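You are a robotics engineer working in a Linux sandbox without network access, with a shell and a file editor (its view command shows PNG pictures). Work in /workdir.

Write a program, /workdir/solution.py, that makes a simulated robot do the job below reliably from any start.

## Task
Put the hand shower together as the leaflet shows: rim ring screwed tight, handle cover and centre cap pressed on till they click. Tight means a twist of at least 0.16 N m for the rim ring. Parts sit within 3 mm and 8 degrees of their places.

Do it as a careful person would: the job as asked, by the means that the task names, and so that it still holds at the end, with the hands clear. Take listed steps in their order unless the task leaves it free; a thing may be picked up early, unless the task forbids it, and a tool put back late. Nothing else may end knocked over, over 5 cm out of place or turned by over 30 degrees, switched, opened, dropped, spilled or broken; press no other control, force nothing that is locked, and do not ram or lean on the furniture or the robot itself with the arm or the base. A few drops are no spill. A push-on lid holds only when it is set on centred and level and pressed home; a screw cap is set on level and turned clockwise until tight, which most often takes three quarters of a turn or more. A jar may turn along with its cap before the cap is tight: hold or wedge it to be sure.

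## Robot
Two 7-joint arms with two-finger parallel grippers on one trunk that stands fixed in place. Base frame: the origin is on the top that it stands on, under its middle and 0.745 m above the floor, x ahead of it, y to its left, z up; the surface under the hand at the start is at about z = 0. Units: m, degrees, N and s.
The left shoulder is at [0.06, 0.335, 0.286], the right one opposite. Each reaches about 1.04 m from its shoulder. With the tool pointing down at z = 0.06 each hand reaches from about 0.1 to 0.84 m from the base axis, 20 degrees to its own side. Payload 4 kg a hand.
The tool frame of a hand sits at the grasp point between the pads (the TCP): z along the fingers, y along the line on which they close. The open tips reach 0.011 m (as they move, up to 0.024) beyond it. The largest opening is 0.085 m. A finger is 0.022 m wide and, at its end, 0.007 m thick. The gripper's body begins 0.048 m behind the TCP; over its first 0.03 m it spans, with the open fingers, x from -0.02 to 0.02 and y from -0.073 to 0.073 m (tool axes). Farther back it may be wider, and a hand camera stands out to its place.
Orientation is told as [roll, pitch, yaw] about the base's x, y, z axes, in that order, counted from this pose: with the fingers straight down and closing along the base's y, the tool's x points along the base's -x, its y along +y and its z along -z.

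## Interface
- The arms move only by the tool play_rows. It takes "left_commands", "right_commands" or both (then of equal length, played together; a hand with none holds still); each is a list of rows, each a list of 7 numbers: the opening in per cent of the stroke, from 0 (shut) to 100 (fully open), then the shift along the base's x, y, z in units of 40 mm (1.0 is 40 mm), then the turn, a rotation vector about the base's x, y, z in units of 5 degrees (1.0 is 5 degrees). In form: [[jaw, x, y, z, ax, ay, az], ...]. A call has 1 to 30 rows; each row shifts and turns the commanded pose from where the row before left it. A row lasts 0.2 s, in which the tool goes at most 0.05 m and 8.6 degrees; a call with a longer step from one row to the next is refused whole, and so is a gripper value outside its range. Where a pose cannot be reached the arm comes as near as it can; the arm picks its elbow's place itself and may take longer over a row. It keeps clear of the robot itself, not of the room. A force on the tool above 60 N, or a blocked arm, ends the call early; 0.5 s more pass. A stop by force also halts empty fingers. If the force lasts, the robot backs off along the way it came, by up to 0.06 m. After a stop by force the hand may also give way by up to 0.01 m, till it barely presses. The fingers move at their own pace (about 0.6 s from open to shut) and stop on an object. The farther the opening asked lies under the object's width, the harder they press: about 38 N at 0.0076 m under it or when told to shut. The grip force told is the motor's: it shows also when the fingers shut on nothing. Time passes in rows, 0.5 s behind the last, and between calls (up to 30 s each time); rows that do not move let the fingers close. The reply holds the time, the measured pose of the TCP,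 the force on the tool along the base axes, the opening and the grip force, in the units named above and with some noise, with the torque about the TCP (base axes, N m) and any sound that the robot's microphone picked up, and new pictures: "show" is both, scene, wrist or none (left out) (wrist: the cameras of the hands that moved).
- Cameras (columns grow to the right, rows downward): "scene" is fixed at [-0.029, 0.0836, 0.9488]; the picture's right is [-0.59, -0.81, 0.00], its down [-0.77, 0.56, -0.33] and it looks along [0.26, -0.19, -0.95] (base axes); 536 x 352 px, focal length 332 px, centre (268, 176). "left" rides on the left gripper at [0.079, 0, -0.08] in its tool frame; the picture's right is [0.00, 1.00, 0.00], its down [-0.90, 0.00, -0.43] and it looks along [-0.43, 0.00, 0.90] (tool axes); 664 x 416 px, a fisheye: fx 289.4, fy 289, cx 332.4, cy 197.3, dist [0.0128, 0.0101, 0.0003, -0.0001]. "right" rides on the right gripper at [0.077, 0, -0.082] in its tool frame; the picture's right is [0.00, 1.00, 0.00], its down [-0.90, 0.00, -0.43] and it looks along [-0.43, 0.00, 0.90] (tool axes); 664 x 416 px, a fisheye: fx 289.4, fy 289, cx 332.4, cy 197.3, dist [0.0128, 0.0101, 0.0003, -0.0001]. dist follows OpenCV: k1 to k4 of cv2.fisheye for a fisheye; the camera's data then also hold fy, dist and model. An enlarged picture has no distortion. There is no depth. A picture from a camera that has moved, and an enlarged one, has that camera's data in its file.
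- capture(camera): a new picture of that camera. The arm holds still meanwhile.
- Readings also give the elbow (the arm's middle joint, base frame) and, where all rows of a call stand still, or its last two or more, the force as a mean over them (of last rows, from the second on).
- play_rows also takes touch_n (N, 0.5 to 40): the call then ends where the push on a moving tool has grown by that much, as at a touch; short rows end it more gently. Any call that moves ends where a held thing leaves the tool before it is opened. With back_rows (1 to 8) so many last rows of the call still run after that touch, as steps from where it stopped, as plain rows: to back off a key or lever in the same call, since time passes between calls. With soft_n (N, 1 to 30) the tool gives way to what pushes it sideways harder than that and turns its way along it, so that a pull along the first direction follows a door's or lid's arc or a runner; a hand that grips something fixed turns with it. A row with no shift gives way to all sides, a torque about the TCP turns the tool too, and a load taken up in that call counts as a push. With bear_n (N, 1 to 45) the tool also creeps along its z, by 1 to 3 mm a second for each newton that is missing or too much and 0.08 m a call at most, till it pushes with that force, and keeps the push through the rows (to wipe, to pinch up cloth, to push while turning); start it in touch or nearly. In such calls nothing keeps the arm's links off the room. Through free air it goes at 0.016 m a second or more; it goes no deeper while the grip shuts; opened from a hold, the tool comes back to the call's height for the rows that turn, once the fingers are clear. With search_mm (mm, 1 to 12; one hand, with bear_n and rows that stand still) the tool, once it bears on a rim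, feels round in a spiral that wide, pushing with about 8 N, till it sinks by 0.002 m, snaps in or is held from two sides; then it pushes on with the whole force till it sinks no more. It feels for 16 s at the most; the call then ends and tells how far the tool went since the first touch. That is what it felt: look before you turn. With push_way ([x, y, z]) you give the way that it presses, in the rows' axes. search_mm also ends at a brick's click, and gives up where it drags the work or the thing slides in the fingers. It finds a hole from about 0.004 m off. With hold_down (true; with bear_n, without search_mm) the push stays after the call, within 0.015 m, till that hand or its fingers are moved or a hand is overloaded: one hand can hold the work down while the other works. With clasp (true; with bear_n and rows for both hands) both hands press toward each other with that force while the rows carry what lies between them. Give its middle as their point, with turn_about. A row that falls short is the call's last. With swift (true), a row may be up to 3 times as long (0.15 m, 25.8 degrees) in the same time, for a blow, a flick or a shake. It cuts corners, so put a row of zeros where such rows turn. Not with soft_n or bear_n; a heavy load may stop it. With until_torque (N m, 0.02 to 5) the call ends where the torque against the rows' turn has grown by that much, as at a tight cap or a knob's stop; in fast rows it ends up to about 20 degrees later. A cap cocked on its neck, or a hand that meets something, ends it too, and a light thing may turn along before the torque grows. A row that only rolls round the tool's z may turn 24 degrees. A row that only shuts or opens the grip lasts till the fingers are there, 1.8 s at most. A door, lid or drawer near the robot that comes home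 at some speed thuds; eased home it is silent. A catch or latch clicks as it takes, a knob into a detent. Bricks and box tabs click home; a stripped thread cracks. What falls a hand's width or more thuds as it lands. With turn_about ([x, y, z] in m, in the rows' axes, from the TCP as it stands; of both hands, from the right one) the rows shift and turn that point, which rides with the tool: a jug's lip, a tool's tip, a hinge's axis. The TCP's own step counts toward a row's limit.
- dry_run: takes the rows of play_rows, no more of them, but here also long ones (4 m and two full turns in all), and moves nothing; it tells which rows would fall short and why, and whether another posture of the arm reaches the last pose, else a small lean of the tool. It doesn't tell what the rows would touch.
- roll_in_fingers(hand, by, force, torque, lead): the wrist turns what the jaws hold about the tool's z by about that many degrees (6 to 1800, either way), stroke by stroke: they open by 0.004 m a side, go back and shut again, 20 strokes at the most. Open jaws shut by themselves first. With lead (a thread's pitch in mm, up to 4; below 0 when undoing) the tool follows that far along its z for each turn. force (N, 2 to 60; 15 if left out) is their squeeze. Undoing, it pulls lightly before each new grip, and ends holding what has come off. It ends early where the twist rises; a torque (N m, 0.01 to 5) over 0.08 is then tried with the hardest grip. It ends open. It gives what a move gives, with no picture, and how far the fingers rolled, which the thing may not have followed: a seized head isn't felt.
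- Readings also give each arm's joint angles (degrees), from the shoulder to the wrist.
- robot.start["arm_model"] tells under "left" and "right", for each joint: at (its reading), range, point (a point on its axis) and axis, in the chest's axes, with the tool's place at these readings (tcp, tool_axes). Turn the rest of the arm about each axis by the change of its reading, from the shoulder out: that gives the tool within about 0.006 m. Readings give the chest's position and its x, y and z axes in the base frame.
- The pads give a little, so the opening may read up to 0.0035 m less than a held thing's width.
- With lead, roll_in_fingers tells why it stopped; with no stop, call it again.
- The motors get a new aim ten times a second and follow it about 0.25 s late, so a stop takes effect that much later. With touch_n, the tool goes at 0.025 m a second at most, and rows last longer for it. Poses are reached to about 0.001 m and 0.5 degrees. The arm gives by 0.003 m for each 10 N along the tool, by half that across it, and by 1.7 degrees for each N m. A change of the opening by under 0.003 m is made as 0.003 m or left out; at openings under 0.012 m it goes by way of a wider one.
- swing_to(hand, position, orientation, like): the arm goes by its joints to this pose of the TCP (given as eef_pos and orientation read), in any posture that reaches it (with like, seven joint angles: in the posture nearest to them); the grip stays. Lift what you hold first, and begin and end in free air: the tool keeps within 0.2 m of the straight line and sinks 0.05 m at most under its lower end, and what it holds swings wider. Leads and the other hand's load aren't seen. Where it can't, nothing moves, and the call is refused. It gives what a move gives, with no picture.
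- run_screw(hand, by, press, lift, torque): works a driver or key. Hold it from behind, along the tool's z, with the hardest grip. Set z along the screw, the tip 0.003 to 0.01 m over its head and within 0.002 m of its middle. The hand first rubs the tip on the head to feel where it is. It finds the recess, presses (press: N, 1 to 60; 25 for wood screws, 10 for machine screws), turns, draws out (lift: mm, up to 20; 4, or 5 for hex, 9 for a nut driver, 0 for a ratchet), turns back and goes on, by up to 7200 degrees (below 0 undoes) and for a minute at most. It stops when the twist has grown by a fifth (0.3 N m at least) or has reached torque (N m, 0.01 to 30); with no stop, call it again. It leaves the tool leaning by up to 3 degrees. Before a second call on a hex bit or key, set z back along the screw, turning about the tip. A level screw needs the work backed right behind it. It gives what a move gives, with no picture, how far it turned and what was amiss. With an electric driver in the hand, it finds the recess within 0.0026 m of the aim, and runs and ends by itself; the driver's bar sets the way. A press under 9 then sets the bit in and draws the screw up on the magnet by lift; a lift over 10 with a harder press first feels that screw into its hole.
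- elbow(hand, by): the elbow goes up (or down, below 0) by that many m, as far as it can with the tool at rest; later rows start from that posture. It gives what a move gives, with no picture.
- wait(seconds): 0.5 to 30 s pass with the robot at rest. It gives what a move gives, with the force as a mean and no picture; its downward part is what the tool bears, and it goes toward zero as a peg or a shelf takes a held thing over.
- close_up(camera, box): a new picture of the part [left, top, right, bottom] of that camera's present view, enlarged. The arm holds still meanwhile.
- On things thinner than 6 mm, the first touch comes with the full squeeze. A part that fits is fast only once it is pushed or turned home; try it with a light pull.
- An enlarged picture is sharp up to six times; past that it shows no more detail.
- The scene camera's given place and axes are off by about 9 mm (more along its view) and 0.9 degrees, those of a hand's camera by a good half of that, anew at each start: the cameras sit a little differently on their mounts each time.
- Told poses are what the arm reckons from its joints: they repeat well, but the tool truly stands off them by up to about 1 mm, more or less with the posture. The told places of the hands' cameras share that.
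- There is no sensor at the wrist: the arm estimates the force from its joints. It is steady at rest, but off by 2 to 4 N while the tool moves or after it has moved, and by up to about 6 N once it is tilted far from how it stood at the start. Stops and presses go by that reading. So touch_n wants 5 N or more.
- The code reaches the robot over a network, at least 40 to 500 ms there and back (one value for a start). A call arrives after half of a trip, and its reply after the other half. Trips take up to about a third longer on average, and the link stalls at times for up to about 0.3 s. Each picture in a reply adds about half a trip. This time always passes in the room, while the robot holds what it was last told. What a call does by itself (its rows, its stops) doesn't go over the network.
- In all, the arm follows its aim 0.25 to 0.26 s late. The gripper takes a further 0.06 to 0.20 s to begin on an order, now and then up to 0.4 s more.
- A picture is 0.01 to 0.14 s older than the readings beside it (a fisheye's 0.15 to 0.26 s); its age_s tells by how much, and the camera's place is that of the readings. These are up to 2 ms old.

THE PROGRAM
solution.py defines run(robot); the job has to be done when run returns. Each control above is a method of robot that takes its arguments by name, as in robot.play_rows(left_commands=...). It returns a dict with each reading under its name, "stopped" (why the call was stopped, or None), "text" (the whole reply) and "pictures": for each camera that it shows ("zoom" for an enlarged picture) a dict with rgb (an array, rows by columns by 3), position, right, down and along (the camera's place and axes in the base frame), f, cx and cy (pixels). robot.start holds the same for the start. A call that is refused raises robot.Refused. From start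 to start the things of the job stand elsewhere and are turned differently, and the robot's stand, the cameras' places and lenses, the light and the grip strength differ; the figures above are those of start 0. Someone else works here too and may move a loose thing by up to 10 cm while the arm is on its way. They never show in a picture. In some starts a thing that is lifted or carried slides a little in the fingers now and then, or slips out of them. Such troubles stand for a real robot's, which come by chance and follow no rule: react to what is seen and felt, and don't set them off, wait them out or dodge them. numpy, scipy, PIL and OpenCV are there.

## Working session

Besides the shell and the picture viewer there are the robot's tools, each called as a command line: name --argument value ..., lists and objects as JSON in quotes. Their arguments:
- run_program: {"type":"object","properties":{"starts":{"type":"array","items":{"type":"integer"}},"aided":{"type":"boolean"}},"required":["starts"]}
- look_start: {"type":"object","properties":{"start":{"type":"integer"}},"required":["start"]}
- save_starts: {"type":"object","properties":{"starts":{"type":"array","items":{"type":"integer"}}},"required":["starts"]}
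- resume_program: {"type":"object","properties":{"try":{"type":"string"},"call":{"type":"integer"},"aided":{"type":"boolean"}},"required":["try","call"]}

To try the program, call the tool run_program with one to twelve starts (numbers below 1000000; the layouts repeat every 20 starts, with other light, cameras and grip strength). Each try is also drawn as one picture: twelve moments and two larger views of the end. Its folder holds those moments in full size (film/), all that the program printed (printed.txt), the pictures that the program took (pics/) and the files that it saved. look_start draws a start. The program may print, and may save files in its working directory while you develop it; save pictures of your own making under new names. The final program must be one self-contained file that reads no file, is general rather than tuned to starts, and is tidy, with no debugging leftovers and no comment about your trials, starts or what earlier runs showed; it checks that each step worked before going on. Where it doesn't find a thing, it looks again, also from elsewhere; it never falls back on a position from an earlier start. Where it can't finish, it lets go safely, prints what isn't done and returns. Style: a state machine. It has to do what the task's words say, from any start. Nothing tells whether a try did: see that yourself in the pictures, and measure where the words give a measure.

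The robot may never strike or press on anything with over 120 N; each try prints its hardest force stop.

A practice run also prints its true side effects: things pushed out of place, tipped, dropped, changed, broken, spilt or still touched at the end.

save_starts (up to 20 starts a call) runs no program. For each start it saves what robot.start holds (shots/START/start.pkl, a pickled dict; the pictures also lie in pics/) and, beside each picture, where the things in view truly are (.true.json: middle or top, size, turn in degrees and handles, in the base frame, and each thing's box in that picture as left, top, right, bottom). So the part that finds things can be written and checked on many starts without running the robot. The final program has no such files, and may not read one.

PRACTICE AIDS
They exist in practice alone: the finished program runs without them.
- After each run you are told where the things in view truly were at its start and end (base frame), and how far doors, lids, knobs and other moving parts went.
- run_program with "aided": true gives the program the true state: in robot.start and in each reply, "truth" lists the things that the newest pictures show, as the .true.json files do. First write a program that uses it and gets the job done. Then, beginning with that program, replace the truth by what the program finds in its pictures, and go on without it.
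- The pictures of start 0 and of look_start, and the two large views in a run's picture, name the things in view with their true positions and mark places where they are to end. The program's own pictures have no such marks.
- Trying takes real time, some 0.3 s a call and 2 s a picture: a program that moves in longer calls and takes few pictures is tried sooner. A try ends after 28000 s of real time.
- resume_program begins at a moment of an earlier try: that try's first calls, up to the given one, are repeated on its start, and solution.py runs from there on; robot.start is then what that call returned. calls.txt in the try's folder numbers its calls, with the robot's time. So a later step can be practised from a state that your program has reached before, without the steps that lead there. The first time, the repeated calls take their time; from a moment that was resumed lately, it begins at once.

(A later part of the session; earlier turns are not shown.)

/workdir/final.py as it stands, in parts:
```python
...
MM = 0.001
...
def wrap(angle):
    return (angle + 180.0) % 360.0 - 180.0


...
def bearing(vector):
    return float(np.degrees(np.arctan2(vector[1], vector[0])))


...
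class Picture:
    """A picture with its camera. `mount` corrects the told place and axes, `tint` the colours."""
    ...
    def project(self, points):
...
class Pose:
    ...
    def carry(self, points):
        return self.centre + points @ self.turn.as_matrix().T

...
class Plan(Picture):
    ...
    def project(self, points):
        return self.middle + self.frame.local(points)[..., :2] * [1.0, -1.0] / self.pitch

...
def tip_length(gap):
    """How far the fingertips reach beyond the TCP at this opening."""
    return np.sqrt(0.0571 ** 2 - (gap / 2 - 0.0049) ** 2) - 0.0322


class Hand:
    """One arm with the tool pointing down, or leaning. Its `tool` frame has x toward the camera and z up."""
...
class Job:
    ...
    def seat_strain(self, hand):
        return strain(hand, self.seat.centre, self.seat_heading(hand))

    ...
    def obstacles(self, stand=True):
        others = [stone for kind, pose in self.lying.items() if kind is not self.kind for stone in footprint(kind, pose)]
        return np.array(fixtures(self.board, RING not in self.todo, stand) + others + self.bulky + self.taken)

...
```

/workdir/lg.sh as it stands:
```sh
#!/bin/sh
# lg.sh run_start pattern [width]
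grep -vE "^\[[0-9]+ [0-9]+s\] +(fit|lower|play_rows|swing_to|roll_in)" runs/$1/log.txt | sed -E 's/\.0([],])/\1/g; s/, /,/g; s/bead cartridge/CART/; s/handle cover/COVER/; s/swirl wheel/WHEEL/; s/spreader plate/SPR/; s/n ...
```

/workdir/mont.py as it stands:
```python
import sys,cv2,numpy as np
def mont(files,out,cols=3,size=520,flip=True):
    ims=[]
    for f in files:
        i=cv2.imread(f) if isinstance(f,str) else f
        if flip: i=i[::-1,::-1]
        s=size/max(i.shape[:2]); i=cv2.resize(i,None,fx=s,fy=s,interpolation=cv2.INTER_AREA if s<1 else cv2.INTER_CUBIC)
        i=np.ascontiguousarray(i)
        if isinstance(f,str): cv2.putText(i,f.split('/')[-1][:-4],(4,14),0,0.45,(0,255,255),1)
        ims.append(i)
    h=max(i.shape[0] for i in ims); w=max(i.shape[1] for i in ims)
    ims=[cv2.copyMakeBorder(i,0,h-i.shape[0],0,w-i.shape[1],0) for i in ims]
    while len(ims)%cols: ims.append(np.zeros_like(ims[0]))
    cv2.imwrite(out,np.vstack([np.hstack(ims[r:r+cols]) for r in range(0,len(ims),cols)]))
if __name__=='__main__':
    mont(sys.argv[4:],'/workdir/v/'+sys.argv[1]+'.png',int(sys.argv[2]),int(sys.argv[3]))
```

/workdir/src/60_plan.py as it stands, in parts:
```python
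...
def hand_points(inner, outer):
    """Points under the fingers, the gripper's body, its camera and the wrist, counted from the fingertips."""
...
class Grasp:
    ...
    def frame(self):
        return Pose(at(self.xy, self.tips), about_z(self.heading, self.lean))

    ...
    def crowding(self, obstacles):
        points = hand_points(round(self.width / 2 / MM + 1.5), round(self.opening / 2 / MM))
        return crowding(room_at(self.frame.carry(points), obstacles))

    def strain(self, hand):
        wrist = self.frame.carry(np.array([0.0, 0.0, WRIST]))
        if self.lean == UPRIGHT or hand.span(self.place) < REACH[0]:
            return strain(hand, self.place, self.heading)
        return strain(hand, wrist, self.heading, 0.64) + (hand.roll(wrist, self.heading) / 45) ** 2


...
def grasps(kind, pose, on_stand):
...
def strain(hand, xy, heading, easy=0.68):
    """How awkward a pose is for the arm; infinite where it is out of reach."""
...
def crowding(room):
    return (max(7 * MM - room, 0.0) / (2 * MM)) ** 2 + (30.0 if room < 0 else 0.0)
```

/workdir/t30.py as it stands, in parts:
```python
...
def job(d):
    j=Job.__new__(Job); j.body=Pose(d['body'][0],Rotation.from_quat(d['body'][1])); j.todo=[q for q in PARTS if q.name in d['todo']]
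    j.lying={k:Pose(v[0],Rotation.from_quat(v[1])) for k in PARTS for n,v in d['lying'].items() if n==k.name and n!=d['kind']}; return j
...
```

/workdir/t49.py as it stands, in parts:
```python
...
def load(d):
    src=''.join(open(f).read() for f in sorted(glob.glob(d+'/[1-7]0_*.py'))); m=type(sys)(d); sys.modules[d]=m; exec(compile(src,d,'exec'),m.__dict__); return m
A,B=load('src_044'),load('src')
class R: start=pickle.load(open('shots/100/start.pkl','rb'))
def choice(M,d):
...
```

```bash
cd /workdir && grep -l "no way there" runs/*/log.txt runs/*/printed.txt; cat > t45.py <<'EOF'
from t30 import *
import sys
class R: start=pickle.load(open('shots/100/start.pkl','rb'))
for f in sys.argv[1:]:
    d=pickle.load(open(f,'rb'))
    p=Pose(d['result'][0],Rotation.from_quat(d['result'][1]))
    j=job(d); k=j.kind; j.hands=[Hand(R,'left'),Hand(R,'right')]; j.hand=j.hands[1]; j.blocked=[]; j.taken=[]; j.bulky=[]
    ob=j.obstacles(); print(f,p.centre,bearing(p.up),j.body.yaw,[round(j.seat_strain(h),1) for h in j.hands]); rows=[]
    for g in grasps(k,p,False):
        sk=round(wrap(g.heading-bearing(p.up)))
        gg=replace(g,tips=max(g.tips,0 if g.beside else .013))
        pts=gg.frame.carry(hand_points(round(gg.width/2/MM+1.5),round(gg.opening/2/MM)))
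        D=cdist(pts[:,:2],ob[:,:2])-ob[:,2]; D[pts[:,2:]>=ob[:,3]]=9; a,b=np.unravel_index(D.argmin(),D.shape)
        st=[float(round(g.strain(h),1)) for h in j.hands]
        rows.append((g.cost+gg.crowding(ob)+min(st),sk,g.beside,'tips',round(g.tips*1000,1),'own',round(g.cost,1),'room',round(D.min()*1000,1),'strain',st,'obst',np.round(ob[b]*1000),'pt z',round(pts[a,2]*1000)))
    for r in sorted(rows,key=lambda r:r[0])[:10]: print(round(r[0],1),*r[1:])
EOF
python3 t45.py runs/049_start160/d015_inspect.pkl
```

```text
runs/033_start40/log.txt
runs/033_start49/log.txt
runs/037_start60/log.txt
runs/049_start164/log.txt
runs/049_start164/printed.txt
runs/049_start160/d015_inspect.pkl [0.13273699 0.15862504 0.01452932] -179.86668513941996 -90.22075371331677 [np.float64(0.2), np.float64(0.2)]
15.8 -180 False tips 17.7 own 15.0 room 6.8 strain [inf, 0.8] obst [147.  96.  23.  24.] pt z 18
16.2 0 False tips 17.7 own 15.0 room 6.8 strain [inf, 1.2] obst [147.  96.  23.  24.] pt z 18
19.9 -20 False tips 7.3 own 15.3 room 3.1 strain [inf, 0.8] obst [147.  96.  23.  24.] pt z 20
20.4 160 False tips 7.3 own 15.3 room 3.1 strain [inf, 1.3] obst [147.  96.  23.  24.] pt z 20
22.7 -30 False tips 8.5 own 21.8 room 5.8 strain [inf, 0.6] obst [147.  96.  23.  24.] pt z 20
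23.6 150 False tips 8.5 own 21.8 room 5.8 strain [inf, 1.5] obst [147.  96.  23.  24.] pt z 20
24.8 -20 False tips 10.4 own 12.0 room 0.1 strain [inf, 0.8] obst [147.  96.  23.  24.] pt z 20
25.3 160 False tips 10.4 own 12.0 room 0.1 strain [inf, 1.3] obst [147.  96.  23.  24.] pt z 20
29.2 -30 False tips 11.5 own 24.6 room 3.0 strain [inf, 0.6] obst [147.  96.  23.  24.] pt z 20
30.1 150 False tips 11.5 own 24.6 room 3.0 strain [inf, 1.5] obst [147.  96.  23.  24.] pt z 20
```

```bash
cd /workdir && cat > t50.py <<'EOF'
from t30 import *
class R: start=pickle.load(open('shots/103/start.pkl','rb'))
h=Hand(R,'right'); p=Picture(R.start['pictures']['right']); S=3
im=cv2.resize(np.ascontiguousarray(R.start['pictures']['right']['rgb'][...,::-1]),None,fx=S,fy=S,interpolation=cv2.INTER_CUBIC)
im=np.clip(255*(im/255.)**.55,0,255).astype(np.uint8)
tip=tip_length(h.gap)/MM
for side in(-1,1):
  for z in (0,7,15,27,38):
    for y in (0,7,11,15,33):
        q=p.project(h.tool.carry(np.array([11,side*(42.5+y),z-tip])*MM)); q=(q+.5)*S
        cv2.circle(im,(int(q[0]),int(q[1])),3,{0:(0,255,0),7:(0,255,255),11:(0,128,255),15:(0,0,255),33:(255,0,0)}[y],-1)
cv2.imwrite('v/a.png',im[700:,250:1750])
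EOF
python3 t50.py
```

```text
(no output)
```

View /workdir/v/a.png

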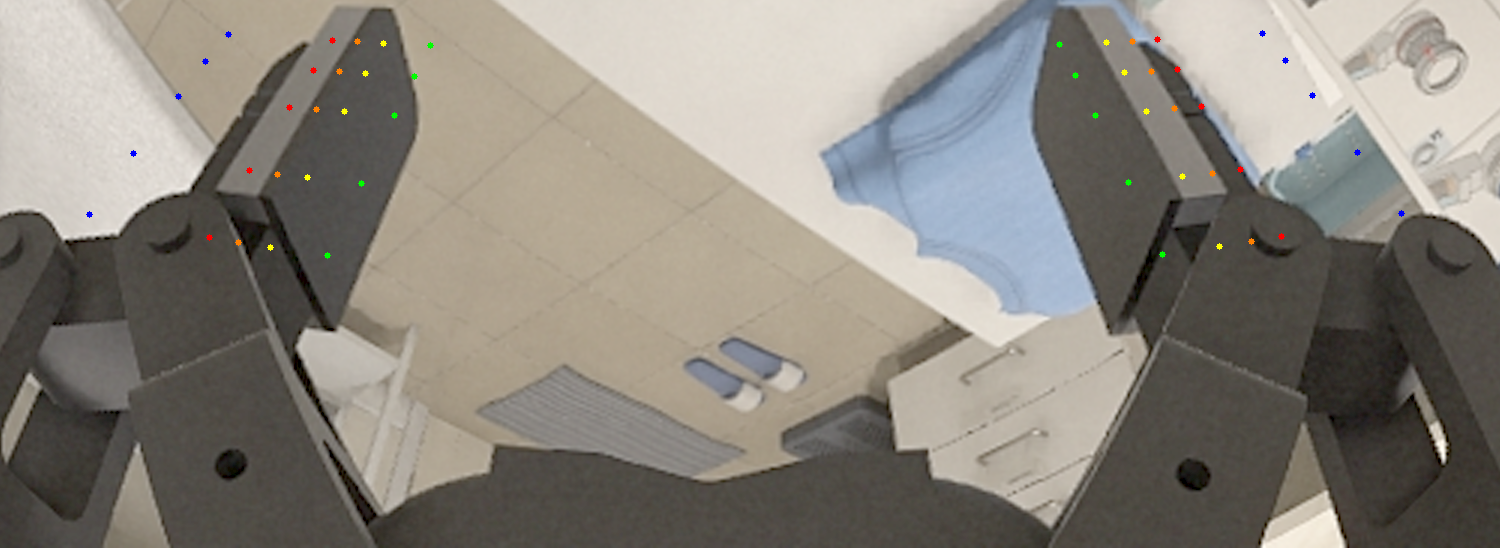

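```bash
cd /workdir && for r in 033_start40 033_start49 037_start60; do echo $r; grep -vE "^\[[0-9]+ [0-9]+s\] +(fit|lower|play_rows)" runs/$r/log.txt | grep -B2 -A4 "no way there" | cut -c1-220; done; grep -c swing_to runs/04[25]_*/calls.txt | tr '\n' ' '
```

```text
033_start40
[46 107s] TROUBLE bead cartridge the move ended early (out of reach)
[47 108s] recover bead cartridge -> APPROACH | l [-328.1, -102.6, 112.1] hd -145 gap 85.3  TRUE [-353.0, -106.0, -736.0] tilt 115 yaw 29.0
[48 109s] approach bead cartridge -> !! it found no way there; nothing moved | l [-327.9, -102.5, 119.5] hd -145 gap 85.3 grasp left hd -86 tips 16.5 cost 0.1 TRUE [-353.0, -106.0, -736.0] tilt 115 yaw 29.0
[48 109s] TROUBLE bead cartridge it found no way there; nothing moved
[49 110s] recover bead cartridge -> APPROACH | l [-327.8, -102.5, 119.2] hd -145 gap 85.3  TRUE [-353.0, -106.0, -736.0] tilt 115 yaw 29.0
[50 111s] approach bead cartridge -> !! it found no way there; nothing moved | l [-327.8, -102.6, 119.2] hd -145 gap 85.3 grasp left hd -86 tips 16.5 cost 0.1 TRUE [-353.0, -106.0, -736.0] tilt 115 yaw 29.0
[50 111s] TROUBLE bead cartridge it found no way there; nothing moved
[51 112s] recover bead cartridge -> APPROACH | l [-327.8, -102.6, 119.2] hd -145 gap 85.3  TRUE [-353.0, -106.0, -736.0] tilt 115 yaw 29.0
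[52 113s] approach bead cartridge -> !! it found no way there; nothing moved | l [-327.8, -102.6, 119.2] hd -145 gap 85.3 grasp left hd -86 tips 16.5 cost 0.1 TRUE [-353.0, -106.0, -736.0] tilt 115 yaw 29.0
[52 113s] TROUBLE bead cartridge it found no way there; nothing moved
[53 114s] recover bead cartridge -> APPROACH | l [-327.8, -102.6, 119.2] hd -145 gap 85.3  TRUE [-353.0, -106.0, -736.0] tilt 115 yaw 29.0
[54 115s] approach bead cartridge -> !! it found no way there; nothing moved | l [-327.8, -102.5, 119.2] hd -145 gap 85.3 grasp left hd -86 tips 16.5 cost 0.1 TRUE [-353.0, -106.0, -736.0] tilt 115 yaw 29.0
[54 115s] TROUBLE bead cartridge it found no way there; nothing moved
[54 115s] SKIPPED bead cartridge
[56 120s] approach handle cover -> !! the move ended early (out of reach) | l [14.4, -187.5, 110.6] hd -83 gap 85.3 grasp left hd -86 tips 16.5 cost 0.1 TRUE [260.0, -250.0, 19.0] tilt 0 yaw 142.0
[56 120s] TROUBLE handle cover the move ended early (out of reach)
[57 120s] recover handle cover -> APPROACH | l [13.8, -187.3, 110.8] hd -83 gap 85.3  TRUE [260.0, -250.0, 19.0] tilt 0 yaw 142.0
033_start49
[47 91s] feel_top bead cartridge -> -1.1 | l [397.1, -198.7, 56.6] hd -45 gap 0.0  TRUE [397.0, -200.0, 24.0] tilt 11 yaw -44.0
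[48 92s] check bead cartridge -> APPROACH | l [397.0, -197.8, 104.6] hd -45 gap 0.0  TRUE [397.0, -200.0, 24.0] tilt 11 yaw -44.0
[49 95s] approach handle cover -> !! it found no way there; nothing moved | l [379.6, -171.8, 360.4] hd -45 gap 0.0 grasp left hd -45 tips 16.5 cost 0.9 TRUE [599.0, -261.0, 19.0] tilt 0 yaw 177.0
[49 95s] TROUBLE handle cover it found no way there; nothing moved
[51 97s] recover handle cover -> APPROACH | l [379.7, -171.8, 360.1] hd -45 gap 9.9  TRUE [599.0, -261.0, 19.0] tilt 0 yaw 177.0
[62 120s] calibrate handle cover -> None | r [326.3, -129.0, 90.0] hd 122 gap 85.2 mount [4.0, -3.6, 3.2] [-0.29, -0.14, -0.17] TRUE [599.0, -261.0, 19.0] tilt 0 yaw 177.0
[64 127s] approach handle cover -> PICK | r [597.7, -259.4, 104.4] hd -0 gap 85.2 grasp right hd -2 tips 15.0 cost 1.1 TRUE [599.0, -261.0, 19.0] tilt 0 yaw 177.0
[74 141s] pick handle cover -> ALIGN | r [605.1, -261.3, 105.2] hd -2 gap 26.1 held [-7.4, 0.0, -20.8] tilt 0.0 yaw 0.0 TRUE [598.0, -261.0, 84.0] tilt 0 yaw 178.0
037_start60
[53 120s] recover handle cover -> !! the move ended early (out of reach) | l [215.5, -257.7, 105.9] hd -126 gap 65.3  TRUE [216.0, -276.0, 19.0] tilt 180 yaw 150.0
[53 120s] TROUBLE handle cover the move ended early (out of reach)
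[55 122s] approach swirl wheel -> !! it found no way there; nothing moved | l [215.6, -257.7, 105.9] hd -126 gap 65.3 grasp left hd 151 tips 17.6 cost 15.7 TRUE [133.0, 158.0, 15.0] tilt 33 yaw -165.0
[55 122s] TROUBLE swirl wheel it found no way there; nothing moved
[56 123s] recover swirl wheel -> !! the move ended early (out of reach) | l [215.5, -257.7, 105.9] hd -126 gap 65.3  TRUE [133.0, 158.0, 15.0] tilt 33 yaw -165.0
[56 123s] TROUBLE swirl wheel the move ended early (out of reach)
[57 123s] recover swirl wheel -> !! the move ended early (out of reach) | l [215.6, -257.7, 105.9] hd -126 gap 65.3  TRUE [133.0, 158.0, 15.0] tilt 33 yaw -165.0
[57 123s] TROUBLE swirl wheel the move ended early (out of reach)
runs/042_start124/calls.txt:5 runs/042_start125/calls.txt:5 runs/042_start126/calls.txt:11 runs/042_start127/calls.txt:5 runs/042_start128/calls.txt:5 runs/042_start129/calls.txt:9 runs/042_start130/calls.txt:5 runs/042_start131/calls.txt:9 runs/042_start132/calls.txt:3 runs/042_start133/calls.txt:3 runs/042_start134/calls.txt:7 runs/042_start135/calls.txt:7 runs/045_start136/calls.txt:5 runs/045_start137/calls.txt:5 runs/045_start138/calls.txt:5 runs/045_start139/calls.txt:5 runs/045_start140/calls.txt:7 runs/045_start141/calls.txt:5 runs/045_start142/calls.txt:7 runs/045_start143/calls.txt:9 runs/045_start144/calls.txt:5 runs/045_start145/calls.txt:5 runs/045_start146/calls.txt:11 runs/045_start147/calls.txt:7 
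```

run_program --starts '[161,165,166,167,168,170,171,172,173,174,175,176]' --aided true

```text
start 161: the program ran to its end; ended at 612 s after 305 calls; force stops 0; side effects: none; picture: runs/050_start161/film.png
truly, at the start (base frame, m): bead cartridge middle [0.524, -0.223, 0.02], turned -129.0 degrees; swirl wheel middle [0.21, 0.067, 0.016], turned 165.0 degrees; spreader plate middle [0.289, -0.238, 0.016], turned 139.0 degrees; nozzle plate middle [0.323, 0.013, 0.018], turned -60.0 degrees; rim seal middle [0.177, -0.014, 0.022], turned -45.0 degrees; handle cover middle [0.552, -0.299, 0.019], turned -141.0 degrees; rim ring middle [0.374, -0.303, 0.019], turned 79.0 degrees; centre cap middle [0.491, -0.166, 0.018], turned 3.0 degrees; hand shower leaflet middle [0.53, 0.044, 0.133], turned -47.0 degrees; shower body middle [0.376, -0.178, 0.033], turned -45.0 degrees; hand shower board middle [0.368, -0.141, 0.015], turned -45.0 degrees
truly, at the end (base frame, m): bead cartridge middle [0.397, -0.199, 0.025], turned 135.0 degrees; swirl wheel middle [0.329, -0.13, 0.022], turned 69.0 degrees; spreader plate middle [0.329, -0.131, 0.03], turned -171.0 degrees; nozzle plate middle [0.329, -0.131, 0.04], turned 165.0 degrees; rim seal middle [0.329, -0.131, 0.034], turned -126.0 degrees; handle cover middle [0.397, -0.198, 0.03], turned 135.0 degrees; rim ring middle [0.329, -0.13, 0.043], turned 133.0 degrees; centre cap middle [0.329, -0.13, 0.053], turned 115.0 degrees
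The hand shower is assembled.

start 165: the program ran to its end; ended at 602 s after 323 calls; force stops 0; side effects: none; picture: runs/050_start165/film.png
truly, at the start (base frame, m): bead cartridge middle [0.494, -0.391, 0.02], turned 137.0 degrees; swirl wheel middle [0.17, 0.074, 0.015], turned -132.0 degrees; spreader plate middle [0.244, -0.104, 0.016], turned 91.0 degrees; nozzle plate middle [0.363, -0.045, 0.018], turned -64.0 degrees; rim seal middle [0.177, -0.014, 0.022], turned -45.0 degrees; handle cover middle [0.528, -0.302, 0.019], turned -106.0 degrees; rim ring middle [0.385, -0.335, 0.019], turned 128.0 degrees; centre cap middle [0.503, -0.171, 0.018], turned -150.0 degrees; hand shower leaflet middle [0.53, 0.048, 0.133], turned -47.0 degrees; shower body middle [0.376, -0.178, 0.033], turned -45.0 degrees; hand shower board middle [0.368, -0.141, 0.015], turned -45.0 degrees; blue pyjama top middle [0.794, -0.28, 0.039], its own corners (two of the hem, then the upper outer ends) [[0.778, -0.468, 0.002], [0.981, -0.263, 0.002], [0.859, -0.246, 0.047], [0.758, -0.34, 0.047]], the middle of its top edge [0.866, -0.35, 0.047], 43% lying open; folded pyjama top middle [0.804, -0.288, 0.01], turned -46.0 degrees
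truly, at the end (base frame, m): bead cartridge middle [0.397, -0.196, 0.024], turned 135.0 degrees; swirl wheel middle [0.329, -0.13, 0.022], turned 113.0 degrees; spreader plate middle [0.329, -0.13, 0.03], turned 46.0 degrees; nozzle plate middle [0.329, -0.13, 0.04], turned -140.0 degrees; rim seal middle [0.329, -0.131, 0.034], turned -121.0 degrees; handle cover middle [0.397, -0.198, 0.03], turned 135.0 degrees; rim ring middle [0.329, -0.13, 0.043], turned -178.0 degrees; centre cap middle [0.329, -0.13, 0.053], turned -38.0 degrees
The hand shower is assembled.

start 166: the program ran to its end; ended at 647 s after 333 calls; force stops 0; side effects: none; picture: runs/050_start166/film.png
truly, at the start (base frame, m): bead cartridge middle [0.45, -0.197, 0.021], turned 120.0 degrees; swirl wheel middle [0.229, 0.1, 0.016], turned 36.0 degrees; spreader plate middle [0.346, -0.087, 0.016], turned -121.0 degrees; nozzle plate middle [0.198, -0.161, 0.018], turned -64.0 degrees; rim seal middle [0.141, -0.049, 0.022], turned -45.0 degrees; handle cover middle [0.508, -0.298, 0.019], turned -104.0 degrees; rim ring middle [0.374, -0.374, 0.019], turned 72.0 degrees; centre cap middle [0.268, -0.254, 0.018], turned 56.0 degrees; hand shower leaflet middle [0.516, -0.004, 0.133], turned -46.0 degrees; shower body middle [0.341, -0.214, 0.033], turned -45.0 degrees; hand shower board middle [0.332, -0.177, 0.015], turned -45.0 degrees; blue pyjama top middle [0.759, -0.315, 0.039], its own corners (two of the hem, then the upper outer ends) [[0.743, -0.503, 0.002], [0.946, -0.298, 0.002], [0.824, -0.281, 0.047], [0.723, -0.375, 0.047]], the middle of its top edge [0.831, -0.385, 0.047], 43% lying open
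truly, at the end (base frame, m): bead cartridge middle [0.362, -0.235, 0.025], turned 135.0 degrees; swirl wheel middle [0.294, -0.166, 0.022], turned -67.0 degrees; spreader plate middle [0.294, -0.166, 0.03], turned -24.0 degrees; nozzle plate middle [0.294, -0.166, 0.04], turned -7.0 degrees; rim seal middle [0.294, -0.166, 0.034], turned -38.0 degrees; handle cover middle [0.362, -0.234, 0.03], turned 135.0 degrees; rim ring middle [0.294, -0.166, 0.043], turned -179.0 degrees; centre cap middle [0.294, -0.166, 0.053], turned 136.0 degrees
spreader plate: the fingers did not close on it
spreader plate: it is not where it was seen
The hand shower is assembled.

start 167: the program ran to its end; ended at 589 s after 317 calls; force stops 0; side effects: none; picture: runs/050_start167/film.png
truly, at the start (base frame, m): bead cartridge middle [0.471, -0.153, 0.021], turned 137.0 degrees; swirl wheel middle [0.24, 0.102, 0.016], turned 148.0 degrees; spreader plate middle [0.192, -0.118, 0.016], turned 153.0 degrees; nozzle plate middle [0.32, -0.244, 0.018], turned -48.0 degrees; rim seal middle [0.177, -0.014, 0.022], turned -45.0 degrees; handle cover middle [0.436, -0.349, 0.019], turned 88.0 degrees; rim ring middle [0.34, -0.011, 0.019], turned -68.0 degrees; centre cap middle [0.258, -0.186, 0.018], turned 163.0 degrees; hand shower leaflet middle [0.547, 0.022, 0.133], turned -45.0 degrees; shower body middle [0.376, -0.178, 0.033], turned -45.0 degrees; hand shower board middle [0.368, -0.141, 0.015], turned -45.0 degrees; blue pyjama top middle [0.794, -0.28, 0.039], its own corners (two of the hem, then the upper outer ends) [[0.778, -0.468, 0.002], [0.981, -0.263, 0.002], [0.859, -0.246, 0.047], [0.758, -0.34, 0.047]], the middle of its top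 edge [0.866, -0.35, 0.047], 43% lying open
truly, at the end (base frame, m): bead cartridge middle [0.397, -0.198, 0.025], turned 135.0 degrees; swirl wheel middle [0.329, -0.13, 0.022], turned 54.0 degrees; spreader plate middle [0.329, -0.13, 0.03], turned 107.0 degrees; nozzle plate middle [0.328, -0.13, 0.04], turned 16.0 degrees; rim seal middle [0.328, -0.13, 0.034], turned -144.0 degrees; handle cover middle [0.396, -0.198, 0.03], turned 135.0 degrees; rim ring middle [0.328, -0.13, 0.043], turned -103.0 degrees; centre cap middle [0.328, -0.13, 0.053], turned 170.0 degrees
The hand shower is assembled.

start 168: the program ran to its end; ended at 689 s after 356 calls; force stops 0; side effects: none; picture: runs/050_start168/film.png
truly, at the start (base frame, m): bead cartridge middle [0.345, -0.268, 0.02], turned -15.0 degrees; swirl wheel middle [0.269, 0.137, 0.015], turned 88.0 degrees; spreader plate middle [0.299, -0.028, 0.016], turned 110.0 degrees; nozzle plate middle [0.387, -0.064, 0.018], turned 154.0 degrees; rim seal middle [0.177, -0.014, 0.022], turned -45.0 degrees; handle cover middle [0.498, -0.146, 0.019], turned 28.0 degrees; rim ring middle [0.563, -0.248, 0.019], turned 148.0 degrees; centre cap middle [0.433, -0.337, 0.018], turned -10.0 degrees; hand shower leaflet middle [0.544, 0.035, 0.133], turned -45.0 degrees; shower body middle [0.376, -0.178, 0.033], turned -45.0 degrees; hand shower board middle [0.368, -0.141, 0.015], turned -45.0 degrees
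truly, at the end (base frame, m): bead cartridge middle [0.395, -0.199, 0.024], turned -45.0 degrees; swirl wheel middle [0.329, -0.131, 0.022], turned 176.0 degrees; spreader plate middle [0.328, -0.131, 0.03], turned 84.0 degrees; nozzle plate middle [0.328, -0.131, 0.04], turned 117.0 degrees; rim seal middle [0.328, -0.131, 0.034], turned -24.0 degrees; handle cover middle [0.397, -0.199, 0.03], turned 135.0 degrees; rim ring middle [0.329, -0.131, 0.043], turned -139.0 degrees; centre cap middle [0.329, -0.131, 0.053], turned 87.0 degrees
bead cartridge: it slipped out of the fingers
The hand shower is assembled.

start 170: the program ran to its end; ended at 620 s after 343 calls; force stops 0; side effects: none; picture: runs/050_start170/film.png
truly, at the start (base frame, m): bead cartridge middle [0.313, -0.26, 0.02], turned 27.0 degrees; swirl wheel middle [0.245, 0.134, 0.016], turned -105.0 degrees; spreader plate middle [0.296, -0.021, 0.016], turned -163.0 degrees; nozzle plate middle [0.432, -0.115, 0.018], turned 108.0 degrees; rim seal middle [0.177, -0.014, 0.022], turned -45.0 degrees; handle cover middle [0.259, -0.204, 0.019], turned 28.0 degrees; rim ring middle [0.411, -0.329, 0.019], turned 70.0 degrees; centre cap middle [0.353, -0.298, 0.018], turned 156.0 degrees; hand shower leaflet middle [0.542, 0.035, 0.133], turned -43.0 degrees; shower body middle [0.376, -0.178, 0.033], turned -45.0 degrees; hand shower board middle [0.368, -0.141, 0.015], turned -45.0 degrees; blue pyjama top middle [0.794, -0.28, 0.039], its own corners (two of the hem, then the upper outer ends) [[0.778, -0.468, 0.002], [0.981, -0.263, 0.002], [0.859, -0.246, 0.047], [0.758, -0.34, 0.047]], the middle of its top edge [0.866, -0.35, 0.047], 43% lying open
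truly, at the end (base frame, m): spreader plate middle [0.33, -0.131, 0.03], turned -177.0 degrees; nozzle plate middle [0.33, -0.131, 0.04], turned -15.0 degrees; rim seal middle [0.329, -0.131, 0.034], turned -32.0 degrees; handle cover middle [0.397, -0.199, 0.03], turned 135.0 degrees; rim ring middle [0.329, -0.131, 0.043], turned 121.0 degrees; centre cap middle [0.329, -0.131, 0.053], turned -121.0 degrees
bead cartridge: it slipped out of the fingers
nozzle plate: the fingers did not close on it
nozzle plate: it is not where it was seen
The hand shower is assembled.

start 171: the program ran to its end; ended at 692 s after 352 calls; force stops 0; side effects: none; picture: runs/050_start171/film.png
truly, at the start (base frame, m): bead cartridge middle [0.59, -0.248, 0.021], turned -180.0 degrees; swirl wheel middle [0.227, 0.098, 0.016], turned -111.0 degrees; spreader plate middle [0.254, -0.203, 0.016], turned 77.0 degrees; nozzle plate middle [0.401, -0.05, 0.018], turned -157.0 degrees; rim seal middle [0.177, -0.014, 0.022], turned -45.0 degrees; handle cover middle [0.552, -0.33, 0.019], turned 145.0 degrees; rim ring middle [0.454, -0.345, 0.019], turned 5.0 degrees; centre cap middle [0.342, -0.24, 0.018], turned -16.0 degrees; hand shower leaflet middle [0.52, 0.046, 0.133], turned -46.0 degrees; shower body middle [0.376, -0.178, 0.033], turned -45.0 degrees; hand shower board middle [0.368, -0.141, 0.015], turned -45.0 degrees; blue pyjama top middle [0.794, -0.28, 0.039], its own corners (two of the hem, then the upper outer ends) [[0.778, -0.468, 0.002], [0.981, -0.263, 0.002], [0.859, -0.246, 0.047], [0.758, -0.34, 0.047]], the middle of its top edge [0.866, -0.35, 0.047], 43% lying open
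truly, at the end (base frame, m): bead cartridge middle [0.397, -0.198, 0.024], turned 135.0 degrees; swirl wheel middle [0.328, -0.131, 0.022], turned 162.0 degrees; spreader plate middle [0.328, -0.13, 0.03], turned 164.0 degrees; nozzle plate middle [0.328, -0.131, 0.04], turned 131.0 degrees; rim seal middle [0.328, -0.13, 0.034], turned -32.0 degrees; handle cover middle [0.396, -0.198, 0.03], turned 134.0 degrees; rim ring middle [0.328, -0.13, 0.043], turned 58.0 degrees; centre cap middle [0.328, -0.13, 0.053], turned 46.0 degrees
handle cover: it slipped out of the fingers
swirl wheel: it slipped out of the fingers
The hand shower is assembled.

start 172: the program ran to its end; ended at 637 s after 345 calls; force stops 0; side effects: none; picture: runs/050_start172/film.png
truly, at the start (base frame, m): bead cartridge middle [0.309, -0.328, 0.02], turned 25.0 degrees; swirl wheel middle [0.132, -0.163, 0.015], turned 152.0 degrees; spreader plate middle [0.254, -0.012, 0.016], turned -119.0 degrees; nozzle plate middle [0.351, -0.063, 0.018], turned 61.0 degrees; rim seal middle [0.215, 0.065, 0.022], turned -90.0 degrees; handle cover middle [0.152, -0.248, 0.019], turned 63.0 degrees; rim ring middle [0.329, -0.217, 0.019], turned -144.0 degrees; centre cap middle [0.293, -0.107, 0.018], turned -20.0 degrees; hand shower leaflet middle [0.499, -0.175, 0.133], turned -90.0 degrees; blue pyjama top middle [0.464, -0.56, 0.039], its own corners (two of the hem, then the upper outer ends) [[0.32, -0.681, 0.002], [0.608, -0.68, 0.002], [0.534, -0.581, 0.047], [0.396, -0.576, 0.047]], the middle of its top edge [0.465, -0.66, 0.047], 43% lying open; folded pyjama top middle [0.464, -0.572, 0.01], turned -91.0 degrees; hand shower board middle [0.26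, -0.16, 0.015], turned -90.0 degrees; shower body middle [0.24, -0.192, 0.033], turned -90.0 degrees
truly, at the end (base frame, m): bead cartridge middle [0.241, -0.223, 0.025], turned -90.0 degrees; swirl wheel middle [0.241, -0.126, 0.022], turned 99.0 degrees; spreader plate middle [0.241, -0.126, 0.03], turned -160.0 degrees; nozzle plate middle [0.241, -0.126, 0.04], turned 3.0 degrees; rim seal middle [0.24, -0.126, 0.034], turned -128.0 degrees; handle cover middle [0.241, -0.222, 0.03], turned -90.0 degrees; rim ring middle [0.24, -0.126, 0.043], turned 176.0 degrees; centre cap middle [0.24, -0.126, 0.053], turned -146.0 degrees; blue pyjama top middle [0.464, -0.56, 0.039], its own corners (two of the hem, then the upper outer ends) [[0.32, -0.681, 0.002], [0.608, -0.68, 0.002], [0.534, -0.581, 0.047], [0.396, -0.576, 0.047]], the middle of its top edge [0.465, -0.66, 0.047], 43% lying open
bead cartridge: it slipped out of the fingers
The hand shower is assembled.

start 173: the program ran to its end; ended at 664 s after 336 calls; force stops 0; side effects: none; picture: runs/050_start173/film.png
truly, at the start (base frame, m): bead cartridge middle [0.35, -0.283, 0.021], turned -152.0 degrees; swirl wheel middle [0.358, 0.177, 0.016], turned -25.0 degrees; spreader plate middle [0.161, -0.07, 0.016], turned 163.0 degrees; nozzle plate middle [0.33, -0.089, 0.018], turned 159.0 degrees; rim seal middle [0.215, 0.165, 0.022], turned -90.0 degrees; handle cover middle [0.16, 0.062, 0.019], turned 35.0 degrees; rim ring middle [0.33, -0.165, 0.019], turned -90.0 degrees; centre cap middle [0.183, -0.292, 0.018], turned -73.0 degrees; hand shower leaflet middle [0.51, -0.06, 0.133], turned -90.0 degrees; blue pyjama top middle [0.464, -0.46, 0.039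], its own corners (two of the hem, then the upper outer ends) [[0.32, -0.581, 0.002], [0.608, -0.58, 0.002], [0.534, -0.481, 0.047], [0.396, -0.476, 0.047]], the middle of its top edge [0.465, -0.56, 0.047], 43% lying open; folded pyjama top middle [0.464, -0.472, 0.01], turned -91.0 degrees; shower body middle [0.24, -0.092, 0.033], turned -90.0 degrees; hand shower board middle [0.26, -0.06, 0.015], turned -90.0 degrees
truly, at the end (base frame, m): spreader plate middle [0.24, -0.026, 0.03], turned -134.0 degrees; nozzle plate middle [0.24, -0.026, 0.04], turned 72.0 degrees; rim seal middle [0.239, -0.025, 0.034], turned -94.0 degrees; handle cover middle [0.24, -0.121, 0.03], turned 90.0 degrees; rim ring middle [0.24, -0.025, 0.043], turned -138.0 degrees; centre cap middle [0.24, -0.025, 0.053], turned 51.0 degrees; blue pyjama top middle [0.464, -0.46, 0.039], its own corners (two of the hem, then the upper outer ends) [[0.32, -0.581, 0.002], [0.608, -0.58, 0.002], [0.534, -0.481, 0.047], [0.396, -0.476, 0.047]], the middle of its top edge [0.465, -0.56, 0.047], 43% lying open; folded pyjama top middle [0.464, -0.472, 0.01], turned -91.0 degrees
bead cartridge: it is not where it was seen
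spreader plate: it slipped out of the fingers
nozzle plate: it slipped out of the fingers
The hand shower is assembled.

start 174: the program ran to its end; ended at 700 s after 323 calls; force stops 0; side effects: none; picture: runs/050_start174/film.png
truly, at the start (base frame, m): bead cartridge middle [0.467, -0.396, 0.021], turned -77.0 degrees; swirl wheel middle [0.191, 0.078, 0.016], turned 52.0 degrees; spreader plate middle [0.508, -0.185, 0.016], turned 160.0 degrees; nozzle plate middle [0.388, -0.095, 0.018], turned -134.0 degrees; rim seal middle [0.177, -0.014, 0.022], turned -45.0 degrees; handle cover middle [0.22, -0.169, 0.019], turned -141.0 degrees; rim ring middle [0.352, -0.267, 0.019], turned 147.0 degrees; centre cap middle [0.286, -0.05, 0.018], turned -6.0 degrees; hand shower leaflet middle [0.529, 0.036, 0.133], turned -45.0 degrees; shower body middle [0.376, -0.178, 0.033], turned -45.0 degrees; hand shower board middle [0.368, -0.141, 0.015], turned -45.0 degrees
truly, at the end (base frame, m): bead cartridge middle [0.396, -0.198, 0.025], turned 136.0 degrees; swirl wheel middle [0.328, -0.13, 0.022], turned 85.0 degrees; spreader plate middle [0.328, -0.131, 0.03], turned 106.0 degrees; nozzle plate middle [0.328, -0.131, 0.04], turned -161.0 degrees; rim seal middle [0.328, -0.131, 0.034], turned -127.0 degrees; handle cover middle [0.396, -0.198, 0.03], turned -45.0 degrees; rim ring middle [0.328, -0.13, 0.043], turned -156.0 degrees; centre cap middle [0.328, -0.13, 0.053], turned 3.0 degrees
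bead cartridge: the fingers did not close on it
bead cartridge: it is not where it was seen
The hand shower is assembled.

start 175: the program ran to its end; ended at 720 s after 339 calls; force stops 0; side effects: none; picture: runs/050_start175/film.png
truly, at the start (base frame, m): bead cartridge middle [0.493, -0.176, 0.021], turned -162.0 degrees; swirl wheel middle [0.274, 0.136, 0.014], turned 114.0 degrees; spreader plate middle [0.197, -0.11, 0.016], turned 73.0 degrees; nozzle plate middle [0.361, -0.054, 0.018], turned 13.0 degrees; rim seal middle [0.177, -0.014, 0.022], turned -45.0 degrees; handle cover middle [0.503, -0.387, 0.019], turned 130.0 degrees; rim ring middle [0.327, -0.276, 0.019], turned 148.0 degrees; centre cap middle [0.556, -0.352, 0.018], turned -12.0 degrees; hand shower leaflet middle [0.557, 0.023, 0.133], turned -44.0 degrees; shower body middle [0.376, -0.178, 0.033], turned -45.0 degrees; hand shower board middle [0.368, -0.141, 0.015], turned -45.0 degrees
truly, at the end (base frame, m): bead cartridge middle [0.397, -0.199, 0.025], turned 136.0 degrees; swirl wheel middle [0.329, -0.132, 0.022], turned 179.0 degrees; spreader plate middle [0.329, -0.131, 0.03], turned 131.0 degrees; nozzle plate middle [0.329, -0.131, 0.04], turned -19.0 degrees; rim seal middle [0.329, -0.131, 0.034], turned -32.0 degrees; handle cover middle [0.397, -0.199, 0.03], turned 136.0 degrees; rim ring middle [0.329, -0.131, 0.043], turned -166.0 degrees; centre cap middle [0.329, -0.131, 0.053], turned 88.0 degrees
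handle cover: it slipped out of the fingers
The hand shower is assembled.

start 176: the program ran to its end; ended at 699 s after 328 calls; force stops 0; side effects: none; picture: runs/050_start176/film.png
truly, at the start (base frame, m): bead cartridge middle [0.325, -0.275, 0.021], turned -90.0 degrees; swirl wheel middle [0.334, 0.219, 0.016], turned -116.0 degrees; spreader plate middle [0.152, -0.153, 0.016], turned -41.0 degrees; nozzle plate middle [0.143, 0.081, 0.018], turned 133.0 degrees; rim seal middle [0.215, 0.165, 0.022], turned -90.0 degrees; handle cover middle [0.198, -0.333, 0.019], turned -68.0 degrees; rim ring middle [0.336, -0.146, 0.019], turned 47.0 degrees; centre cap middle [0.348, -0.056, 0.018], turned 61.0 degrees; hand shower leaflet middle [0.505, -0.075, 0.133], turned -91.0 degrees; blue pyjama top middle [0.464, -0.46, 0.039], its own corners (two of the hem, then the upper outer ends) [[0.32, -0.581, 0.002], [0.608, -0.58, 0.002], [0.534, -0.481, 0.047], [0.396, -0.476, 0.047]], the middle of its top edge [0.465, -0.56, 0.047], 43% lying open; folded pyjama top middle [0.464, -0.472, 0.01], turned -91.0 degrees; hand shower board middle [0.26, -0.06, 0.015], turned -90.0 degrees; shower body middle [0.24, -0.092, 0.033], turned -90.0 degrees
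truly, at the end (base frame, m): nozzle plate middle [0.24, -0.025, 0.04], turned 143.0 degrees; rim seal middle [0.24, -0.025, 0.034], turned -179.0 degrees; handle cover middle [0.24, -0.122, 0.03], turned -89.0 degrees; rim ring middle [0.24, -0.026, 0.043], turned 10.0 degrees; centre cap middle [0.24, -0.026, 0.053], turned -18.0 degrees; blue pyjama top middle [0.464, -0.46, 0.039], its own corners (two of the hem, then the upper outer ends) [[0.32, -0.581, 0.002], [0.608, -0.58, 0.002], [0.534, -0.481, 0.047], [0.396, -0.476, 0.047]], the middle of its top edge [0.465, -0.56, 0.047], 43% lying open; folded pyjama top middle [0.464, -0.472, 0.01], turned -91.0 degrees
rim seal: it is not in its place
The hand shower is assembled.
```

```bash
cd /workdir; for s in 170 173 176; do echo == $s; ./lg.sh 050_start$s "check (CART|WHEEL|SPR)" 200; done; echo; ./lg.sh 050_start176 "SEAL" 230; grep -h "check bead" runs/0[45]*/log.txt | sed -E 's/.*TRUE//' | awk '{print $5}' | sort -n | uniq -c | tr '\n' ';'
```

```text
== 170
[66 130s] check CART -> APPROACH | l [395.7,-198.7,105.8] hd -45 gap 0.0  TRUE [396,-199,24] tilt 11 yaw -45.0
[135 237s] check WHEEL -> APPROACH | l [328.7,-130.6,104.5] hd -60 gap 12.4  TRUE [329,-132,22] tilt 0 yaw -118.0
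[163 278s] check SPR -> APPROACH | l [328.6,-131.6,105.6] hd -75 gap 12.4  TRUE [330,-132,30] tilt 0 yaw -177.0
== 173
[52 123s] check CART -> APPROACH | l [240.1,-121.1,104.8] hd -90 gap 0.0  TRUE [241,-122,25] tilt 38 yaw 90.0
[133 250s] check WHEEL -> APPROACH | l [239.4,-25.5,105.1] hd -109 gap 12.9  TRUE [240,-25,22] tilt 0 yaw -63.0
[183 328s] check SPR -> APPROACH | l [241,-25.8,105.5] hd -19 gap 12.5  TRUE [240,-25,30] tilt 0 yaw -135.0
== 176
[49 117s] check CART -> APPROACH | l [240,-122.5,104.6] hd -90 gap 0.0  TRUE [239,-122,24] tilt 5 yaw -90.0
[123 249s] check WHEEL -> APPROACH | l [240,-26.7,105.6] hd -93 gap 12.2  TRUE [239,-26,22] tilt 0 yaw 177.0
[155 307s] check SPR -> APPROACH | l [239,-27.3,105.6] hd -18 gap 13.0  TRUE [240,-26,30] tilt 0 yaw 49.0

[189 363s] approach SEAL -> PICK | l [231.1,150.3,105.1] hd -74 gap 85.3 grasp left hd -60 tips 20.0 cost 1.6 TRUE [215,165,22] tilt 0 yaw -90.0
[200 383s] pick SEAL -> SET_ASIDE | l [249.9,183.8,105.3] hd -60 gap 5.0 held [-0.8,-22.7,-38] tilt 35.3 yaw 54.7 TRUE [215,165,89] tilt 3 yaw -88.0
[207 398s] set_aside SEAL -> APPROACH | l [332.6,186.7,105.5] hd -15 gap 15.8  TRUE [320,149,14] tilt 0 yaw -43.0
[209 400s]   INSPECT d021 SEAL ok views 1 got [321.3,148.2,14] 0 true [320,149,14] 0 body [-176,80]
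[209 400s] approach SEAL -> PICK | l [320.7,148.3,105.1] hd -30 gap 85.3 grasp left hd -30 tips 11.7 cost 0.2 TRUE [320,149,14] tilt 0 yaw -43.0
[219 419s] pick SEAL -> ALIGN | l [308.2,124.5,105.7] hd -30 gap 4.3 held [0.2,27.1,-22.4] tilt 0.0 yaw 0.0 TRUE [322,149,83] tilt 0 yaw -44.0
[221 423s] find_seat SEAL -> None | l [262.9,39.7,104.8] hd -108 gap 4.0 seat [239.5,-26.4,34] TRUE [289,32,83] tilt 1 yaw -120.0
[222 423s] measure_held SEAL -> True | l [262.9,39.7,104.8] hd -108 gap 4.0 held [0.2,28.1,-22.3] tilt 0.0 yaw 0.0 TRUE [289,32,83] tilt 1 yaw -120.0
[228 435s] insert SEAL -> CHECK | l [213.2,-17.5,105.6] hd -108 gap 14.0  TRUE [245,-27,83] tilt 1 yaw -120.0
[228 435s] check SEAL -> CHECK_SEAL | l [213.2,-17.5,105.6] hd -108 gap 14.0  TRUE [245,-27,83] tilt 1 yaw -120.0
[233 440s]   INSPECT d025 SEAL ok views 2 got None None true [383,29,106] 1 body [-56,143]
[233 440s] check_seal SEAL -> !! it is not in its place | l [318.5,50.3,115.1] hd -108 gap 85.3  TRUE [383,29,106] tilt 1 yaw -120.0
[235 451s] recover SEAL -> APPROACH | l [318.4,50.2,115.2] hd -108 gap 85.3  TRUE [373,33,14] tilt 0 yaw -133.0
[235 451s] approach SEAL -> SURVEY | l [318.4,50.2,115.2] hd -108 gap 85.3 grasp left hd -30 tips 11.7 cost 0.2 TRUE [373,33,14] tilt 0 yaw -133.0
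[237 455s] survey SEAL -> APPROACH | l [228.8,-61.6,309.5] hd -0 gap 85.3 {'rim se': [373,31],'rim ri': [337,-148],'centre': [348,-57]} TRUE [373,33,14] tilt 0 yaw -133.0
[237 455s]   SURVEY d029 SEAL ok got [373,31] yaw 0 true [373,33,14] tilt 0 yaw -133.0
[239 460s]   INSPECT d030 SEAL ok views 1 got [373.3,32.3,14] 0 true [373,33,14] 0 body [-60,133]
[239 460s] approach SEAL -> PICK | l [372.2,30.8,104.6] hd -90 gap 85.3 grasp left hd -90 tips 11.7 cost 3.1 TRUE [373,33,14] tilt 0 yaw -133.0
[246 475s] pick SEAL -> ALIGN | l [346.3,32.6,105.3] hd -90 gap 4.3 held [1,27.1,-22.4] tilt 0.0 yaw 0.0 TRUE [373,33,83] tilt 1 yaw -132.0
[248 478s] find_seat SEAL -> None | l [291,19.3,105] hd -138 gap 4.3 seat [239.4,-26.4,34] TRUE [309,-1,83] tilt 0 yaw 179.0
[249 478s] measure_held SEAL -> True | l [291,19.3,105] hd -138 gap 4.3 held [0.8,27.7,-22.4] tilt 0.1 yaw 0.0 TRUE [309,-1,83] tilt 0 yaw 179.0
[258 494s] insert SEAL -> CHECK | l [221.5,-4.5,105.5] hd -138 gap 14.0  TRUE [240,-25,34] tilt 0 yaw -179.0
[258 494s] check SEAL -> CHECK_SEAL | l [221.5,-4.5,105.5] hd -138 gap 14.0  TRUE [240,-25,34] tilt 0 yaw -179.0
[260 496s] check_seal SEAL -> APPROACH | l [262.9,45.8,104.2] hd -108 gap 85.3  TRUE [240,-25,34] tilt 0 yaw -179.0
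      2 2;      2 5;      1 7;      2 10;     21 11;      1 34;      1 38;      1 40;      1 56;      1 124;
```

```bash
cd /workdir && grep -E "^\[(22[2-9]|23[0-5]) " runs/050_start176/log.txt | cut -c1-250; sed -n 222,236p runs/050_start176/calls.txt | cut -c1-200; ls runs/050_start176/o02[2-8]*; python3 mont.py a 2 600 runs/050_start176/o024* runs/050_start176/o026* runs/050_start176/o027* runs/050_start176/o028*
```

```text
[222 423s]       fit measure_held_rims o024 c=[289.6, 30.6, 82.8] tilt=1.3 yaw=-108.5 sup=0.64
[222 423s]       fit measure_held_rims o024 c=[289.5, 30.6, 82.5] tilt=0.0 yaw=-108.5 sup=0.51
[222 423s] measure_held rim seal -> True | l [262.9, 39.7, 104.8] hd -108 gap 4.0 held [0.2, 28.1, -22.3] tilt 0.0 yaw 0.0 TRUE [289.0, 32.0, 83.0] tilt 1 yaw -120.0
[226 431s]     play_rows {'touch_n': 6.0} -> stopped in row 6 (left hand): the force on the tool changed by as much as was asked; the commanded pose now lies on the row's line, as far along as the tool got
[226 431s]       lower from [212.9, -17.4, 75.3] to 53.3: touch=True at [213.0, -18.0, 70.1] tips 45.3 part z 47.8
[228 435s] insert rim seal -> CHECK | l [213.2, -17.5, 105.6] hd -108 gap 14.0  TRUE [245.0, -27.0, 83.0] tilt 1 yaw -120.0
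[228 435s] check rim seal -> CHECK_SEAL | l [213.2, -17.5, 105.6] hd -108 gap 14.0  TRUE [245.0, -27.0, 83.0] tilt 1 yaw -120.0
[233 440s]   INSPECT d025 rim seal ok views 2 got None None true [383.0, 29.0, 106.0] 1 body [-56.0, 143.0]
[233 440s]       fit check_seal_rims o028 c=[223.1, -42.7, 76.0] tilt=45.0 yaw=-95.2 sup=0.00
[233 440s]       fit check_seal_rims o028 c=[223.1, -42.7, 76.0] tilt=45.0 yaw=-92.0 sup=0.00
[233 440s]       fit check_seal_rims o028 c=[223.1, -42.7, 76.0] tilt=60.0 yaw=-90.6 sup=0.00
[233 440s] check_seal rim seal -> !! it is not in its place | l [318.5, 50.3, 115.1] hd -108 gap 85.3  TRUE [383.0, 29.0, 106.0] tilt 1 yaw -120.0
[235 451s] recover rim seal -> APPROACH | l [318.4, 50.2, 115.2] hd -108 gap 85.3  TRUE [373.0, 33.0, 14.0] tilt 0 yaw -133.0
[235 451s] approach rim seal -> SURVEY | l [318.4, 50.2, 115.2] hd -108 gap 85.3 grasp left hd -30 tips 11.7 cost 0.2 TRUE [373.0, 33.0, 14.0] tilt 0 yaw -133.0
222 424.2 s close_up
223 425.9 s play_rows
224 427.7 s play_rows
225 429.2 s play_rows
226 431.4 s play_rows
227 433.4 s play_rows
228 434.7 s play_rows
229 436.8 s play_rows
230 437.2 s close_up
231 437.8 s close_up
232 439.9 s play_rows
233 440.3 s close_up
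234 449.7 s wait
235 450.9 s play_rows
236 455.0 s play_rows
runs/050_start176/o022_approach_rims.jpg
runs/050_start176/o023_find_seat_rims.jpg
runs/050_start176/o024_measure_held_rims.jpg
runs/050_start176/o026_check_seal_rims.jpg
runs/050_start176/o027_check_seal_rims.jpg
runs/050_start176/o028_check_seal_rims.jpg
```

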